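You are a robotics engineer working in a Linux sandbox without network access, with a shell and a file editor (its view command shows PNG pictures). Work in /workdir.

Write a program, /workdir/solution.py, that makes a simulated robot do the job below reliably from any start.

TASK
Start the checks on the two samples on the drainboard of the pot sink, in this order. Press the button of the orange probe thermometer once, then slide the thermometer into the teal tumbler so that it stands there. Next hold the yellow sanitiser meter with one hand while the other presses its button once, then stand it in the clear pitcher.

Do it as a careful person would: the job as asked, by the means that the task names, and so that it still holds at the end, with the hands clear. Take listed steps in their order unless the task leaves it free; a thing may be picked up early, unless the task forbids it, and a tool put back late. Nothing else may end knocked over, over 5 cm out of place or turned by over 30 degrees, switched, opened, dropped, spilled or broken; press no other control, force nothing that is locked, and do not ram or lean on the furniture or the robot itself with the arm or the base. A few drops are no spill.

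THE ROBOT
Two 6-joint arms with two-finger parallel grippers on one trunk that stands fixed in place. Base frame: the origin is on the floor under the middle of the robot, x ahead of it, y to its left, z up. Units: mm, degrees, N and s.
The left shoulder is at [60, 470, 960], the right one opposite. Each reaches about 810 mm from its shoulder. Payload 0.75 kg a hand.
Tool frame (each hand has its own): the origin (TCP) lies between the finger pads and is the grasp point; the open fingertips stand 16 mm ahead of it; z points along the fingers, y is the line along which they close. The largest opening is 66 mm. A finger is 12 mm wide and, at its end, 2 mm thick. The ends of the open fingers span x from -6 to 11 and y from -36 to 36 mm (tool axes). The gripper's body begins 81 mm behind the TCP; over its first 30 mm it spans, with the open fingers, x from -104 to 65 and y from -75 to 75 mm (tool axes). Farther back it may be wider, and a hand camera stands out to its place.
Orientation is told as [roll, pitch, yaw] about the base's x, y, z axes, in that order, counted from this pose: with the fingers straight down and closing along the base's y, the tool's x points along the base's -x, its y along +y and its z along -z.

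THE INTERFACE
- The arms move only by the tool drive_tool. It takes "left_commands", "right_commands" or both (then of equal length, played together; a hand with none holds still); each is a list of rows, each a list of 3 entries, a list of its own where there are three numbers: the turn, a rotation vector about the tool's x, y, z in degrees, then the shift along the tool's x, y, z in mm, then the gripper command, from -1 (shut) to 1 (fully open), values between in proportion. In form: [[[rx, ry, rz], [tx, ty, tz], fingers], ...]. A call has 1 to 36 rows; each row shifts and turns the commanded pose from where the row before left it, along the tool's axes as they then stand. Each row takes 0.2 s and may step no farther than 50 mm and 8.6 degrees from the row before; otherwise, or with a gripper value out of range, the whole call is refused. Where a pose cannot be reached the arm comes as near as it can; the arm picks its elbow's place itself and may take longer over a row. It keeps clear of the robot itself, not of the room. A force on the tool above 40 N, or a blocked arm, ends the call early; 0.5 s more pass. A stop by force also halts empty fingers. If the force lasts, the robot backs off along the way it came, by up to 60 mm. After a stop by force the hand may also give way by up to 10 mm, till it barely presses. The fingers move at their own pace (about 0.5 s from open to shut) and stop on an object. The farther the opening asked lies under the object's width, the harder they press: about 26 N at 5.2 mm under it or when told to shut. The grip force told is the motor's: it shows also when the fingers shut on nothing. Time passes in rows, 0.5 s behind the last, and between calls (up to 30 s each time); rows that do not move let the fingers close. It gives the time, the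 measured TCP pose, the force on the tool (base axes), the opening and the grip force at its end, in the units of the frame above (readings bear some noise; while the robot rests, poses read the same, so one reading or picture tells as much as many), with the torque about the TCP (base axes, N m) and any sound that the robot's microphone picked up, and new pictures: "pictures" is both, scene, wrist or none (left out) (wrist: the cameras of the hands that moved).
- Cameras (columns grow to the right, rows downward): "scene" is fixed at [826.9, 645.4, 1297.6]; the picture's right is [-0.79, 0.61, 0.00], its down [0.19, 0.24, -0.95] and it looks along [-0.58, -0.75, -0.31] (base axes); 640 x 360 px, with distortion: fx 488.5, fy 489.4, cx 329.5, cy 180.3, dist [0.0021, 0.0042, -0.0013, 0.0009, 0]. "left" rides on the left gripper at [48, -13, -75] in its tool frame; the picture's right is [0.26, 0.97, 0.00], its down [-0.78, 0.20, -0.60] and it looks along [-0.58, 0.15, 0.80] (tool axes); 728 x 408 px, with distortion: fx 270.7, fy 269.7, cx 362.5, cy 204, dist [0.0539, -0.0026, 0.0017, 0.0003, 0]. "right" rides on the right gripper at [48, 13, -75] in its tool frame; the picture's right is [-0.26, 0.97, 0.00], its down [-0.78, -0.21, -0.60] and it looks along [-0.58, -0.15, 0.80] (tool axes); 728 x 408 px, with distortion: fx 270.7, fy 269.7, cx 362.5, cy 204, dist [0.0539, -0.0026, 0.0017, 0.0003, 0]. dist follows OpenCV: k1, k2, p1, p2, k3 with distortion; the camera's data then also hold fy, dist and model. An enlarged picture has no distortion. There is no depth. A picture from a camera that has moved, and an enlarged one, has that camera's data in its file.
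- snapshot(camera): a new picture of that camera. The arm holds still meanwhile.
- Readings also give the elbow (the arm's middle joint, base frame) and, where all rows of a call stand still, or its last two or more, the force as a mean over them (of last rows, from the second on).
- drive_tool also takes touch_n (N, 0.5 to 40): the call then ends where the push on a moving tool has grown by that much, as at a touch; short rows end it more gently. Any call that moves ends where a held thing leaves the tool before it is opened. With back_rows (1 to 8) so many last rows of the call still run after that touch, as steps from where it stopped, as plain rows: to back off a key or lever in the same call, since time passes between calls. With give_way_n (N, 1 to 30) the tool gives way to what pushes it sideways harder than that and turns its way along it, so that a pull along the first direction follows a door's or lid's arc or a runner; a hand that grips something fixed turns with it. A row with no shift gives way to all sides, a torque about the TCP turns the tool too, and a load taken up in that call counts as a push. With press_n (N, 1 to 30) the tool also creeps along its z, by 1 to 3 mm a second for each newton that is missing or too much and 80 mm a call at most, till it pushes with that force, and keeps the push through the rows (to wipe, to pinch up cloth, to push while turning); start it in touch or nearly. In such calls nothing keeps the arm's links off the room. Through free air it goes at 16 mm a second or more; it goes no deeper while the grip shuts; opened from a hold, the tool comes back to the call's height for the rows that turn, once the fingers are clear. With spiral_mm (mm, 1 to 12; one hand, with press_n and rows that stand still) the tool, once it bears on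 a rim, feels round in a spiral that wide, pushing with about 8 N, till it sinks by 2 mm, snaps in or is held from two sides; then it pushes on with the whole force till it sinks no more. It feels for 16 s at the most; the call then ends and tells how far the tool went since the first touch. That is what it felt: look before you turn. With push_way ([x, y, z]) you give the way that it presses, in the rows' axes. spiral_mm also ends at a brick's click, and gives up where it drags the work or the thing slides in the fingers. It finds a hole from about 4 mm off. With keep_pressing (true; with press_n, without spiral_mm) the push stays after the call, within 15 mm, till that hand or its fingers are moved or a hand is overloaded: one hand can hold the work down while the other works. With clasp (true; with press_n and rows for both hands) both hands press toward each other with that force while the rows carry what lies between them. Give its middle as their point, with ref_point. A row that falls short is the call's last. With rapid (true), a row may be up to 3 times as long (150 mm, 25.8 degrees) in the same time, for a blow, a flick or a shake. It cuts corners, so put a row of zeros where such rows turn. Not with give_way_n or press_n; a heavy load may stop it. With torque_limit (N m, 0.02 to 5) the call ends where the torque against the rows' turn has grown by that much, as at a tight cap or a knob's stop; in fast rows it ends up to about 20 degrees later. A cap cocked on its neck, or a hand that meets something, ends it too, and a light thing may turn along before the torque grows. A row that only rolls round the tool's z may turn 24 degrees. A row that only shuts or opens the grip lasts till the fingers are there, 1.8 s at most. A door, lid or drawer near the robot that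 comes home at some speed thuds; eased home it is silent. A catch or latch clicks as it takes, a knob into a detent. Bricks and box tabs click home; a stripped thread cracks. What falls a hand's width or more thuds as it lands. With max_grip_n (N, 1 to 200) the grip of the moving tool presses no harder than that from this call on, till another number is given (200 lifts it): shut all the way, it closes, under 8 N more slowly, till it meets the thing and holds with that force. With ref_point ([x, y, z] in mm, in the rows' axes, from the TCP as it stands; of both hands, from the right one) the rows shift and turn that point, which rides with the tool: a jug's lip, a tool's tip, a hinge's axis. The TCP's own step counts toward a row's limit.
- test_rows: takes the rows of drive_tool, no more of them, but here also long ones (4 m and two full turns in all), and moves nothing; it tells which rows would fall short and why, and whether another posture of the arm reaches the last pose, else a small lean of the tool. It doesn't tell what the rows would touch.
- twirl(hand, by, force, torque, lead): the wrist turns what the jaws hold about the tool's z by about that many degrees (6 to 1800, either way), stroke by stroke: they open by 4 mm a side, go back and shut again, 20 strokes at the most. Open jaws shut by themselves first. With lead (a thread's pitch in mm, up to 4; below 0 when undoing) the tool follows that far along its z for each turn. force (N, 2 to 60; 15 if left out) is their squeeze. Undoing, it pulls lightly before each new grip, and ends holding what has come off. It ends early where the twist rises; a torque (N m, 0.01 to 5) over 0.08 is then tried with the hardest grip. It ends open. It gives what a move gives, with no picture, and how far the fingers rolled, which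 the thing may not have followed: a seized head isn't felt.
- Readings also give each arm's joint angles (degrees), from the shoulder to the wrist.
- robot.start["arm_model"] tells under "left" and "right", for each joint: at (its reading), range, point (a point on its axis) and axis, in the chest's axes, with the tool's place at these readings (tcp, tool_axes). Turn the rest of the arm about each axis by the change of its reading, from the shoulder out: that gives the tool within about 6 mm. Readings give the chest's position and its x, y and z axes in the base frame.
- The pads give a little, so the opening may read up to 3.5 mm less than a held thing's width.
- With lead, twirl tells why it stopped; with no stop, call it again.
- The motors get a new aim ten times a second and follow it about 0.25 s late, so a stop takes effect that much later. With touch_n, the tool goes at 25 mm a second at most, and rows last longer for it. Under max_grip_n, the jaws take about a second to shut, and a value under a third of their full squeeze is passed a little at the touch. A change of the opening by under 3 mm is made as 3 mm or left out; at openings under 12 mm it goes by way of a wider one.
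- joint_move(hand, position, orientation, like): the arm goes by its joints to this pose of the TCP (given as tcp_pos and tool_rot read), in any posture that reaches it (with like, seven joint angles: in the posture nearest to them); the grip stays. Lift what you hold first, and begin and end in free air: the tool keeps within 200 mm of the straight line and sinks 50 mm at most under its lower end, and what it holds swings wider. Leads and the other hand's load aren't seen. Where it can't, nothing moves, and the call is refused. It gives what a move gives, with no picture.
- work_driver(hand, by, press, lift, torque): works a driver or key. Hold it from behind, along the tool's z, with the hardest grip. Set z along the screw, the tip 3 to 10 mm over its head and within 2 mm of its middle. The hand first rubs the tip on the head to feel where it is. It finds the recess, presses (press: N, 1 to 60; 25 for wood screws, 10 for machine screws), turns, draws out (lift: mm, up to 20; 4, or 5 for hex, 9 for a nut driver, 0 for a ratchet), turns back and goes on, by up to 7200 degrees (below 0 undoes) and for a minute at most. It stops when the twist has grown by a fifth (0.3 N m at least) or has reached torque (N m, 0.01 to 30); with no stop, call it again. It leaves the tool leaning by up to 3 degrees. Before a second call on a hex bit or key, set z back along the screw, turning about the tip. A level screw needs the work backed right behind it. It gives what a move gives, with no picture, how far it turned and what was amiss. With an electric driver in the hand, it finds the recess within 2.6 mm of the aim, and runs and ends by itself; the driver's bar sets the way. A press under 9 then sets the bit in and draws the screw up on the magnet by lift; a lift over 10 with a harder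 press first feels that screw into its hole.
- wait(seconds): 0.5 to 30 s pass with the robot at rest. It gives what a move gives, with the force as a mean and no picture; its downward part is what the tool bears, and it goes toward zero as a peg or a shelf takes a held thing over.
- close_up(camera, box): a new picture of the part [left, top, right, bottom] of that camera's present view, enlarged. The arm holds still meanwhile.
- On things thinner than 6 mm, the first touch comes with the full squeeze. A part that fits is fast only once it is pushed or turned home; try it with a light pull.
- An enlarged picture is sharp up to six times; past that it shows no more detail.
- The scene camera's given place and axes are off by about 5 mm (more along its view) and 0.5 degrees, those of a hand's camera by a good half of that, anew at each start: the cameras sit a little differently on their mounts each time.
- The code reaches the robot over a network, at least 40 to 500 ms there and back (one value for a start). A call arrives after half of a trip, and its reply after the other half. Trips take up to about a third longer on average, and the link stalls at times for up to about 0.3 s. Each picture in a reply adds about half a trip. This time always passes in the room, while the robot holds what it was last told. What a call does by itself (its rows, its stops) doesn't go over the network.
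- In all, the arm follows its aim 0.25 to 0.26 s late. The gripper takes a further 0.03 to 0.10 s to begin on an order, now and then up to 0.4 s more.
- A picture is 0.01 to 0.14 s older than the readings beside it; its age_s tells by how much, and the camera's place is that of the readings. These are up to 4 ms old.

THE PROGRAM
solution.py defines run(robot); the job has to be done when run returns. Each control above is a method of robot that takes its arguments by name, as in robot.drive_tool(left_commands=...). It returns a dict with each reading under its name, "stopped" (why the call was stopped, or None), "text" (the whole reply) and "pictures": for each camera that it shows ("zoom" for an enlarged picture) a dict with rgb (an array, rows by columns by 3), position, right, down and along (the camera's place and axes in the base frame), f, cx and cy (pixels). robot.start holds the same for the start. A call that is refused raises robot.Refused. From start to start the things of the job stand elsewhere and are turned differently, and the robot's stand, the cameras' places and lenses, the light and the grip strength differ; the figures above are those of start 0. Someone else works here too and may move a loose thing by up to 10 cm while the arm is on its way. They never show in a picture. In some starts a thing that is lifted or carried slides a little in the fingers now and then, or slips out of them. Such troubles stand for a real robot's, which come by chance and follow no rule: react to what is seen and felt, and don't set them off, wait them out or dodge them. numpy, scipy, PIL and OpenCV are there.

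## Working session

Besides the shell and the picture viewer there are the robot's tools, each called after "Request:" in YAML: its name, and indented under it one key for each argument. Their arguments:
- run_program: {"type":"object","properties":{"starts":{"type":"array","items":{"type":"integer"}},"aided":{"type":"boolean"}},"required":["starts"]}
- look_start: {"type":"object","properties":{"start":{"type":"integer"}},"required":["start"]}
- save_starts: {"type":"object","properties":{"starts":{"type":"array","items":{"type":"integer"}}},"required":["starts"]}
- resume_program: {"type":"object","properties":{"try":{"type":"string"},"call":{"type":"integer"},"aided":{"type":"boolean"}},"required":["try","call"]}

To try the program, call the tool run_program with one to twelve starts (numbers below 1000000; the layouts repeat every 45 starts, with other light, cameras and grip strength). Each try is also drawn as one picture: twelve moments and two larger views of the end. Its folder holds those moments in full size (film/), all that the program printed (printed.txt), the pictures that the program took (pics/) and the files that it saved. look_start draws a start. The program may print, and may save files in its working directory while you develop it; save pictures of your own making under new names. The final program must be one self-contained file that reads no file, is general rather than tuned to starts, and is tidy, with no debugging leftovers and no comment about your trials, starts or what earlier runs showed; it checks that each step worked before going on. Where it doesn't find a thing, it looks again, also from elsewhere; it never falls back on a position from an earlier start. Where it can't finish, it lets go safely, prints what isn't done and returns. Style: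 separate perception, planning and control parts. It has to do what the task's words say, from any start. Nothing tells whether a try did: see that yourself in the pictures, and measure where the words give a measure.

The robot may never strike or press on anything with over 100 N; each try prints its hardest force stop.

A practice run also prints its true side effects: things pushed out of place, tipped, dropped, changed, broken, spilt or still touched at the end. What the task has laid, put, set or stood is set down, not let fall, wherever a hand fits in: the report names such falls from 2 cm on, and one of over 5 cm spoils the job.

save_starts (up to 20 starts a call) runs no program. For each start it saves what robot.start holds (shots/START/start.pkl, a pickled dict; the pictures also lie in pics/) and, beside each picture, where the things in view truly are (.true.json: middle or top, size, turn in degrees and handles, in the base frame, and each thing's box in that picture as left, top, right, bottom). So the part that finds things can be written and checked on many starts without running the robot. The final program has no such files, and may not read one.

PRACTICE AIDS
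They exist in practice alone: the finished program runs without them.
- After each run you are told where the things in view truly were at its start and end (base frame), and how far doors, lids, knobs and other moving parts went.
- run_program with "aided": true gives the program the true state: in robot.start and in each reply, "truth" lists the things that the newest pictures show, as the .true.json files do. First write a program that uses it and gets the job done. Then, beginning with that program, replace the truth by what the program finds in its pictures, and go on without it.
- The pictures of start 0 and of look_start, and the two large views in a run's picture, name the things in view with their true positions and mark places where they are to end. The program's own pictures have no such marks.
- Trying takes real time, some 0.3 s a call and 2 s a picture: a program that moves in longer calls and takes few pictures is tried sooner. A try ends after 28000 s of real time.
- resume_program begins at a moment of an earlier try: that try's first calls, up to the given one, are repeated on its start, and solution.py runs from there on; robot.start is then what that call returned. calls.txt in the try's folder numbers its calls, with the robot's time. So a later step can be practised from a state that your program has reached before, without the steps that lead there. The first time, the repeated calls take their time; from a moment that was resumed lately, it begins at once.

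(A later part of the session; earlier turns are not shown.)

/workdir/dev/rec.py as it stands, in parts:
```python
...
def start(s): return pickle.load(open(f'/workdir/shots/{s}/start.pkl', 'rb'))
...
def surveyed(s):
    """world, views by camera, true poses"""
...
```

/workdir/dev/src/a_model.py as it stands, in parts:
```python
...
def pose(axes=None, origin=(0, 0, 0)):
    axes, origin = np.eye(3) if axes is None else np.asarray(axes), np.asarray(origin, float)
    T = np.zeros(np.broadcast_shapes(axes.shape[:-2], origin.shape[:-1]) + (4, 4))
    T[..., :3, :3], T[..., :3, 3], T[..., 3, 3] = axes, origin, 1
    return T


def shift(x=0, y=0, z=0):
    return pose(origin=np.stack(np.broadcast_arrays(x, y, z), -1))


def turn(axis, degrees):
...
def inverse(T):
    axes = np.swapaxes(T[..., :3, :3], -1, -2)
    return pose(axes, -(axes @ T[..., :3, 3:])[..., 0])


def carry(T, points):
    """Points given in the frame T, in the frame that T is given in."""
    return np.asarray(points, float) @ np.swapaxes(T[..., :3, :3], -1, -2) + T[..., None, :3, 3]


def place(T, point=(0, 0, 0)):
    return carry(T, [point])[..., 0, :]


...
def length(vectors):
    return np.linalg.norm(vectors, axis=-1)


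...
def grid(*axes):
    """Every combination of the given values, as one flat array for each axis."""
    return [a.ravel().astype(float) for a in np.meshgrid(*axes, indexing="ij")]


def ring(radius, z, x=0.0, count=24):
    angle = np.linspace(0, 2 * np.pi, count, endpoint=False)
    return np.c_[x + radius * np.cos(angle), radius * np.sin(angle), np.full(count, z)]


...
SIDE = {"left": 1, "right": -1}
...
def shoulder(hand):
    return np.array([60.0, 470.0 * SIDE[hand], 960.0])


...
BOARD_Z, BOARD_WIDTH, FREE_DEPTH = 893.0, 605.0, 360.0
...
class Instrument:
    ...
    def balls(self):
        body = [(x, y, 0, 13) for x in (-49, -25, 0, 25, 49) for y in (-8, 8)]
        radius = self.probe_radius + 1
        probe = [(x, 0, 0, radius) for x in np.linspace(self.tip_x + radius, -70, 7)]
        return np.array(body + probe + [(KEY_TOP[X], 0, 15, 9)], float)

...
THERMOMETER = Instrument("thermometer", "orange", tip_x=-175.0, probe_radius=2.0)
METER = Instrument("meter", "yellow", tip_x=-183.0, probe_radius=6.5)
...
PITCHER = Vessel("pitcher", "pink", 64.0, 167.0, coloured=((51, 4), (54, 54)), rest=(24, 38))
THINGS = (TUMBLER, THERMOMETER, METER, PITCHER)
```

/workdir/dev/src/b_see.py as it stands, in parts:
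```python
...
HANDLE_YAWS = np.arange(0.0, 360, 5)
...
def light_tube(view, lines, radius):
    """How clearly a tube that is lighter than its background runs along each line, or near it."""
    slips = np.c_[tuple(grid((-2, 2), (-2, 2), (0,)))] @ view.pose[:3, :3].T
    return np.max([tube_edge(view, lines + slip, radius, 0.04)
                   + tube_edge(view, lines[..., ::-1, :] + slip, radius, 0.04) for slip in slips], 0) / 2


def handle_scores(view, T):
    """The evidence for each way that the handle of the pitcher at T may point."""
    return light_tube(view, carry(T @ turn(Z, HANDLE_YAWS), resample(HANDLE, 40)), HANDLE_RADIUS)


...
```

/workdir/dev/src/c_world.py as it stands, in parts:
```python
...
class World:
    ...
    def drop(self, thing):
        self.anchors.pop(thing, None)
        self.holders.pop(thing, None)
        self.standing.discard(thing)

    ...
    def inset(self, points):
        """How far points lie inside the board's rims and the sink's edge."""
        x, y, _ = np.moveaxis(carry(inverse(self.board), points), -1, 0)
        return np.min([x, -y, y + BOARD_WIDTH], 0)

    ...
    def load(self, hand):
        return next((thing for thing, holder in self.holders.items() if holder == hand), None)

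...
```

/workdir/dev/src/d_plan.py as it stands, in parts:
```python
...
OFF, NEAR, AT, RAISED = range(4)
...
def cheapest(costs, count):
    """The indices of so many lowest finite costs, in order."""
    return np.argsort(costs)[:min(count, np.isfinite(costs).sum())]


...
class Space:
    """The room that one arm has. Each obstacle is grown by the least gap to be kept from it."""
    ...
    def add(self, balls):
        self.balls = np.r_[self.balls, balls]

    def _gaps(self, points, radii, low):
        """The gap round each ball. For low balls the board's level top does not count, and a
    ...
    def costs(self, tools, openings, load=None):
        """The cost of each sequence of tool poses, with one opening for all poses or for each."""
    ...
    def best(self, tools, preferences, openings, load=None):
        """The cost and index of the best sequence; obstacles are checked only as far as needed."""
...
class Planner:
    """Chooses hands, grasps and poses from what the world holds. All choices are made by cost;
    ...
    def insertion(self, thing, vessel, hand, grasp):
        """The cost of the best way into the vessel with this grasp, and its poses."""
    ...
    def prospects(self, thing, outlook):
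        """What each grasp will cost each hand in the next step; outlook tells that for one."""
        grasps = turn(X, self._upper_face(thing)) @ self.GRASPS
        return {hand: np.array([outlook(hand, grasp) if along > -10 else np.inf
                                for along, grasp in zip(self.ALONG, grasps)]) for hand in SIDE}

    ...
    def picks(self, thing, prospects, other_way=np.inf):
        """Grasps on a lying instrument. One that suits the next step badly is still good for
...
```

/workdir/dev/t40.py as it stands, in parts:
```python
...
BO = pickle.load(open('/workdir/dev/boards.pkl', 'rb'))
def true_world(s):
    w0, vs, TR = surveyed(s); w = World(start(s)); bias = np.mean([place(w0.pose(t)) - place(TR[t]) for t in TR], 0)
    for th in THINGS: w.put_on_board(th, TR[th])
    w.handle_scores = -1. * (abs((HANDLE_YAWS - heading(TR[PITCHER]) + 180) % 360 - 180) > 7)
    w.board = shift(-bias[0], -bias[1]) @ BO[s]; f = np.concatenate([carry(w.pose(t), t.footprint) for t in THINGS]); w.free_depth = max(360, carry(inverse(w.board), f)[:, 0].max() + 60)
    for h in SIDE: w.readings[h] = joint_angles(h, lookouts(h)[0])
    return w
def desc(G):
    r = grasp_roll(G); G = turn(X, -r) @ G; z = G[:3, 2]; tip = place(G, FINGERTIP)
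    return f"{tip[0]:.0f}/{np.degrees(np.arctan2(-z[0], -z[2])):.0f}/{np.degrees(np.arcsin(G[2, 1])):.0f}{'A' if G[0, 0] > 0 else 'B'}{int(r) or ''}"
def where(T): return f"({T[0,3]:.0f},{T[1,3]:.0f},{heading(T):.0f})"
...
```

```bash
cd /workdir/dev; cat > t50.py <<'E'
from t40 import *
for s in range(35):
    w = true_world(s); B = inverse(w.board)
    print(s, 'board', where(w.board), *[f"{t.name[:3]}{where(w.pose(t))}" for t in THINGS], 'h', int(HANDLE_YAWS[w.handle_scores.argmax()]), 'fd', int(w.free_depth))
E
python3 t50.py
```

```text
0 board (263,294,-0) tum(333,206,0) the(565,-181,-111) met(346,17,125) pit(380,-240,0) h 0 fd 427
1 board (306,393,0) tum(392,332,0) the(529,218,115) met(421,38,-92) pit(418,-120,0) h 5 fd 360
2 board (255,191,0) tum(441,94,0) the(609,-198,4) met(484,-9,23) pit(380,-322,0) h 0 fd 471
3 board (185,182,44) tum(478,251,0) the(646,194,67) met(438,22,-42) pit(609,-138,0) h 30 fd 459
4 board (254,392,0) tum(471,249,0) the(551,110,96) met(324,-7,-127) pit(380,-143,0) h 0 fd 379
5 board (301,338,1) tum(514,294,0) the(636,160,29) met(384,136,-106) pit(557,-161,0) h 335 fd 453
6 board (256,392,0) tum(379,321,0) the(500,196,116) met(328,66,-121) pit(339,-80,0) h 0 fd 380
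7 board (258,301,-0) tum(367,190,0) the(559,90,96) met(474,36,73) pit(380,-221,0) h 0 fd 388
8 board (256,394,0) tum(412,333,0) the(510,71,-110) met(426,25,-77) pit(380,-115,0) h 0 fd 372
9 board (255,187,0) tum(446,103,0) the(561,-104,-25) met(338,-120,-90) pit(347,-304,0) h 335 fd 425
10 board (360,293,0) tum(471,233,0) the(566,89,79) met(433,-20,-90) pit(506,-224,0) h 345 fd 360
11 board (258,292,0) tum(366,226,0) the(529,73,122) met(399,63,103) pit(380,-225,0) h 0 fd 423
12 board (253,288,0) tum(338,231,0) the(545,86,-52) met(366,82,87) pit(333,-180,0) h 0 fd 402
13 board (257,298,0) tum(429,228,0) the(559,-52,-59) met(400,-53,-92) pit(431,-207,0) h 175 fd 409
14 board (257,196,0) tum(472,140,0) the(579,-86,108) met(354,42,74) pit(391,-307,0) h 145 fd 434
15 board (247,387,2) tum(308,120,0) the(572,165,84) met(380,12,-90) pit(380,-148,0) h 0 fd 404
16 board (305,341,0) tum(457,277,0) the(469,132,103) met(360,57,-91) pit(438,-194,0) h 165 fd 360
17 board (256,339,0) tum(370,276,0) the(461,267,89) met(380,56,-90) pit(344,-182,0) h 60 fd 360
18 board (300,437,1) tum(356,272,0) the(673,214,46) met(460,130,-90) pit(391,-20,0) h 270 fd 484
19 board (309,347,0) tum(484,248,0) the(560,101,67) met(430,-10,-90) pit(445,-166,0) h 0 fd 360
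20 board (306,340,0) tum(443,279,0) the(607,205,77) met(399,30,-90) pit(385,-188,0) h 15 fd 392
21 board (254,187,0) tum(423,146,0) the(583,-127,-106) met(435,-124,-114) pit(380,-329,0) h 0 fd 435
22 board (302,339,1) tum(395,276,0) the(508,126,-86) met(430,0,-90) pit(547,-117,0) h 340 fd 360
23 board (260,346,-0) tum(308,125,0) the(532,-69,-125) met(380,-8,-90) pit(400,-152,0) h 180 fd 435
24 board (253,296,0) tum(430,239,0) the(510,-126,-176) met(470,21,-5) pit(380,-245,0) h 0 fd 488
25 board (305,337,0) tum(463,239,0) the(489,145,171) met(383,30,-90) pit(383,-130,0) h 0 fd 417
26 board (355,391,0) tum(424,343,0) the(546,279,77) met(431,80,-90) pit(549,-114,0) h 60 fd 360
27 board (254,189,0) tum(422,134,0) the(601,-118,-44) met(380,-194,-90) pit(380,-354,0) h 0 fd 460
28 board (305,299,0) tum(522,211,0) the(545,98,-176) met(426,-12,165) pit(524,-177,0) h 335 fd 473
29 board (256,292,0) tum(353,149,0) the(500,51,-116) met(322,-82,-123) pit(380,-223,0) h 0 fd 380
30 board (256,294,0) tum(390,184,0) the(536,-42,-96) met(300,-90,-86) pit(380,-254,0) h 0 fd 365
31 board (251,389,1) tum(511,241,0) the(642,112,90) met(326,71,-106) pit(337,-131,0) h 0 fd 466
32 board (258,391,0) tum(432,335,0) the(481,23,-150) met(380,50,-90) pit(391,-134,0) h 170 fd 434
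33 board (257,293,0) tum(316,221,0) the(581,78,80) met(418,111,94) pit(371,-183,0) h 300 fd 413
34 board (250,389,1) tum(330,261,0) the(612,113,72) met(457,22,-11) pit(380,-142,0) h 0 fd 454
```

```bash
cd /workdir/dev; cat > t51.py <<'E'
from t40 import *
for s in map(int, sys.argv[1:]):
    w = true_world(s); P = Planner(w); th, v = METER, PITCHER
    w.drop(THERMOMETER)
    pr = P.prospects(th, lambda h, G: P.insertion(th, v, h, G)[0])
    for h in SIDE:
        c = P.GRASP_COSTS + pr[h]; o = cheapest(c, 12)
        print(s, h, np.isfinite(c).sum(), [f"{desc(P.GRASPS[i])}:{c[i]:.1f}" for i in o])
    C = P.picks(th, pr)
    x, y, yaw = grid(range(70, 311, 30), range(-550, -50, 30), range(0, 360, 15))
    poses = w.board @ shift(x, y, 11) @ turn(Z, yaw)
    safe = (w.inset(carry(poses, th.footprint)).min(-1) > 35) & (carry(inverse(w.board) @ poses, th.footprint)[..., X].max(-1) < FREE_DEPTH)
    poses = poses[safe]
    sp = Space(w, 'right', th)
    ok = sp._gaps(carry(poses, th.balls[:, :3]), th.balls[:, 3], True).min(-1) > 5
    poses = poses[ok]
    poses = poses[length(place(poses)[:, :2] - shoulder('right')[:2]) < 680]
    few = cheapest(C.costs['right'], 200)
    res = np.array([sp.best(T @ C.ways[few], C.costs['right'][few], C.openings) for T in poses])
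    for i in cheapest(res[:, 0], 14):
        T = poses[i]
        L = Space(w, 'left', th); CL = P.picks(th, {h: np.zeros(len(P.GRASPS)) for h in SIDE})
        cl, il = L.best(T @ CL.ways, CL.costs['left'], CL.openings)
        print('  ', where(T), f"{res[i, 0]:.1f}", desc(C.ways[few[int(res[i, 1])]][AT]), 'left', f'{cl:.1f}', desc(CL.ways[il][AT]))
E
python3 t51.py 26 3
```

```text
26 left 0 []
26 right 18 ['10/10/0A:1.0', '28/10/0A:1.6', '10/20/0A:1.7', '44/10/0A:1.8', '44/-0/0A:1.8', '28/10/0B:1.9', '44/-0/0B:2.3', '28/-0/0B:2.3', '10/-0/0A:2.4', '10/20/0B:2.4', '28/-0/0A:2.5', '10/10/0B:2.5']
   (459,-9,-164) 2.4 10/20/0A left 3.0 10/21/-15A
   (459,-39,-164) 2.4 10/20/0B left 11.1 -8/41/15B
   (458,21,-164) 3.1 10/20/8A left 1.5 10/20/-8A
   (459,-9,-180) 3.2 10/20/-8B left 1.4 10/30/8B
   (458,21,-134) 3.2 10/20/0A left 3.0 -8/-0/-15A
   (459,-9,-150) 3.2 10/20/0A left inf -42/-50/0A
   (459,-39,-150) 3.4 10/20/-8A left inf -42/-50/0A
   (458,21,-120) 3.5 10/20/-8A left 1.6 -8/-30/-8A
   (459,-9,-134) 3.6 10/20/-8A left inf -42/-50/0A
   (458,21,-150) 3.8 10/20/8A left 2.8 -8/21/-15A
   (489,-8,-180) 4.3 10/20/-8B left 1.9 10/30/-8A
   (458,21,-104) 4.7 10/21/-15A left 0.8 -25/-30/0A
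   (458,21,-180) 4.8 10/21/-15B left 0.7 10/30/0B
   (459,-9,-120) 5.1 10/21/-15A left 2.8 -8/-50/8B
3 left 0 []
3 right 11 ['28/10/0B:2.5', '44/-0/0A:2.6', '28/10/0A:2.6', '44/-0/0B:2.7', '10/-0/0A:2.7', '10/10/0B:3.0', '28/-0/0B:3.5', '44/-10/0A:3.7', '44/-10/0B:4.1', '10/10/0A:5.4', '28/-0/0A:6.0']
```

```bash
cd /workdir/dev; cat > t52.py <<'E'
from rec import *
import cv2
ims = []
for s in map(int, sys.argv[1:]):
    ims.append(start(s)['pictures']['scene']['rgb'])
while len(ims) % 3: ims.append(0 * ims[0])
cv2.imwrite('m.png', np.vstack([np.hstack(ims[i:i + 3]) for i in range(0, len(ims), 3)])[..., ::-1])
E
python3 t52.py 3 12 13 18 24 31; python3 - <<'E'
import json
for s in (3,12,13,18,24,31):
    n=set()
    for c in ('scene','left','right'):
        for t in json.load(open(f'/workdir/shots/{s}/pics/000_{c}.true.json'))['things']: n.add(t['name'])
    print(s, n)
E
grep -h -i "tub\|still touch\|pushed" /workdir/runs/019_start3/*.txt | head -5 | cut -c1-300
```

```text
3 {'probe thermometer on key', 'teal cup', 'pitcher', 'tumbler', 'sanitiser meter on key', 'sanitiser meter', 'probe thermometer'}
12 {'probe thermometer on key', 'teal cup', 'pitcher', 'round tub', 'tumbler', 'sanitiser meter on key', 'sanitiser meter', 'probe thermometer'}
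13 {'probe thermometer on key', 'teal cup', 'pitcher', 'tumbler', 'sanitiser meter on key', 'sanitiser meter', 'probe thermometer'}
18 {'probe thermometer on key', 'teal cup', 'pitcher', 'tumbler', 'sanitiser meter on key', 'sanitiser meter', 'probe thermometer'}
24 {'probe thermometer on key', 'teal cup', 'pitcher', 'tumbler', 'sanitiser meter on key', 'sanitiser meter', 'probe thermometer', 'pitcher sink'}
31 {'probe thermometer on key', 'teal cup', 'pitcher', 'tumbler', 'sanitiser meter on key', 'sanitiser meter', 'probe thermometer'}
```

View /workdir/dev/m.png

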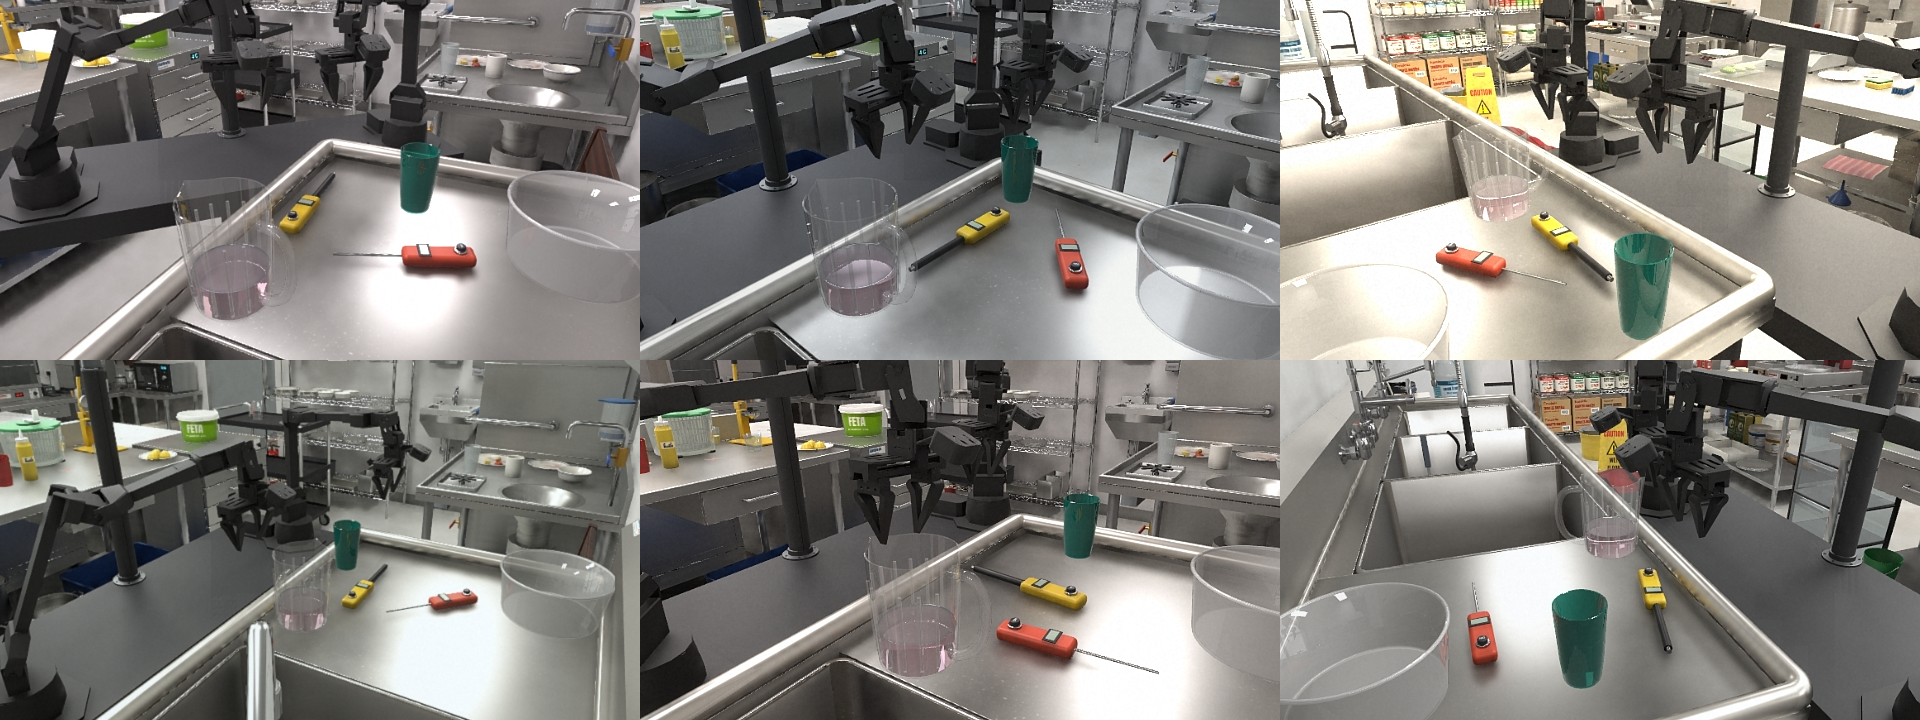

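```bash
cd /workdir/dev; cat > t53.py <<'E'
from t40 import *
import json, glob
for s in range(35):
    for c in ('scene','left','right'):
        ts = [t for t in json.load(open(f'/workdir/shots/{s}/pics/000_{c}.true.json'))['things'] if 'tub' in t['name']]
        if ts:
            w = true_world(s); print(s, c, ts[0]['centre'], ts[0]['size'], 'board', place(inverse(w.board), ts[0]['centre'])); break
E
python3 t53.py; ls /workdir/runs/019_start3; ls /workdir/shots | tr '\n' ' '
```

```text
6 scene [759.0, 230.0, 947.0] [236.0, 230.0, 108.0] board [ 502.5 -162.    54. ]
12 scene [753.0, 130.0, 947.0] [236.0, 230.0, 108.0] board [ 498.9 -162.    54. ]
calls.txt
dev.txt
drv.pkl
film
film.png
pics
printed.txt
rec.pkl
solution.py
0 1 10 11 12 13 14 15 16 17 18 19 2 20 21 22 23 24 25 26 27 28 29 3 30 31 32 33 34 4 5 6 7 8 9 
```

```bash
cd /workdir/dev; cat > t54.py <<'E'
from t40 import *
import cv2
ims = []
for s in range(35):
    w, vs, TR = surveyed(s); B = BO[s]
    x, y = grid(range(300, 621, 5), range(-500, -100, 5))
    lines = carry(B @ shift(x, y), ring(113, 106, count=48))
    ev = np.array([light_tube(vs[c], lines, 2.5) for c in ('scene', 'left', 'right')])
    tot = ev.sum(0); i = tot.argmax(); far = np.hypot(x - x[i], y - y[i]) > 30
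    print(s, int(x[i]), int(y[i]), (ev[:, i] * 100).round().astype(int), f'{tot[i]:.2f} 2nd {tot[far].max():.2f}', end=' | ' if s % 2 == 0 else '\n')
E
time python3 t54.py
```

```text
0 545 -225 [ 7 40 44] 0.91 2nd 0.42 | 1 535 -200 [ 7 15 24] 0.46 2nd 0.32
2 540 -205 [29 49 46] 1.24 2nd 0.35 | 3 540 -220 [31 22 47] 1.00 2nd 0.37
4 540 -235 [25 24 30] 0.79 2nd 0.39 | 5 540 -125 [31  4 24] 0.59 2nd 0.34
6 495 -165 [26  6 22] 0.54 2nd 0.31 | 7 540 -210 [24 36 33] 0.93 2nd 0.44
8 545 -210 [16 15  0] 0.31 2nd 0.29 | 9 500 -160 [12 52 31] 0.95 2nd 0.28
10 490 -165 [24 13 32] 0.69 2nd 0.33 | 11 540 -210 [15 43 33] 0.91 2nd 0.34
12 495 -165 [35 29 13] 0.77 2nd 0.32 | 13 510 -165 [ 5 37 33] 0.75 2nd 0.34
14 540 -130 [22 43 33] 0.98 2nd 0.35 | 15 545 -220 [10  5 29] 0.45 2nd 0.35
16 520 -175 [22 15 19] 0.55 2nd 0.31 | 17 540 -130 [24 12 24] 0.60 2nd 0.32
18 570 -160 [39  0 25] 0.64 2nd 0.32 | 19 535 -205 [10 23 33] 0.66 2nd 0.43
20 510 -170 [23 21 30] 0.74 2nd 0.38 | 21 545 -210 [ 2 44 35] 0.81 2nd 0.41
22 540 -200 [24 21 -1] 0.45 2nd 0.28 | 23 550 -220 [20 27  9] 0.56 2nd 0.45
24 540 -230 [26 36 46] 1.07 2nd 0.39 | 25 515 -175 [ 0 16 16] 0.31 2nd 0.27
26 495 -170 [18 11 12] 0.41 2nd 0.32 | 27 540 -240 [18 48 41] 1.06 2nd 0.37
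28 545 -145 [21 17 23] 0.62 2nd 0.48 | 29 540 -215 [35 26 28] 0.90 2nd 0.37
30 545 -235 [ 8 42 39] 0.89 2nd 0.33 | 31 540 -220 [28 21 29] 0.77 2nd 0.36
32 540 -200 [20 15 -1] 0.34 2nd 0.27 | 33 570 -165 [12 27 26] 0.64 2nd 0.30
34 540 -225 [34 16 32] 0.82 2nd 0.33 | 
real	1m29.038s
user	1m19.433s
sys	0m13.031s
```

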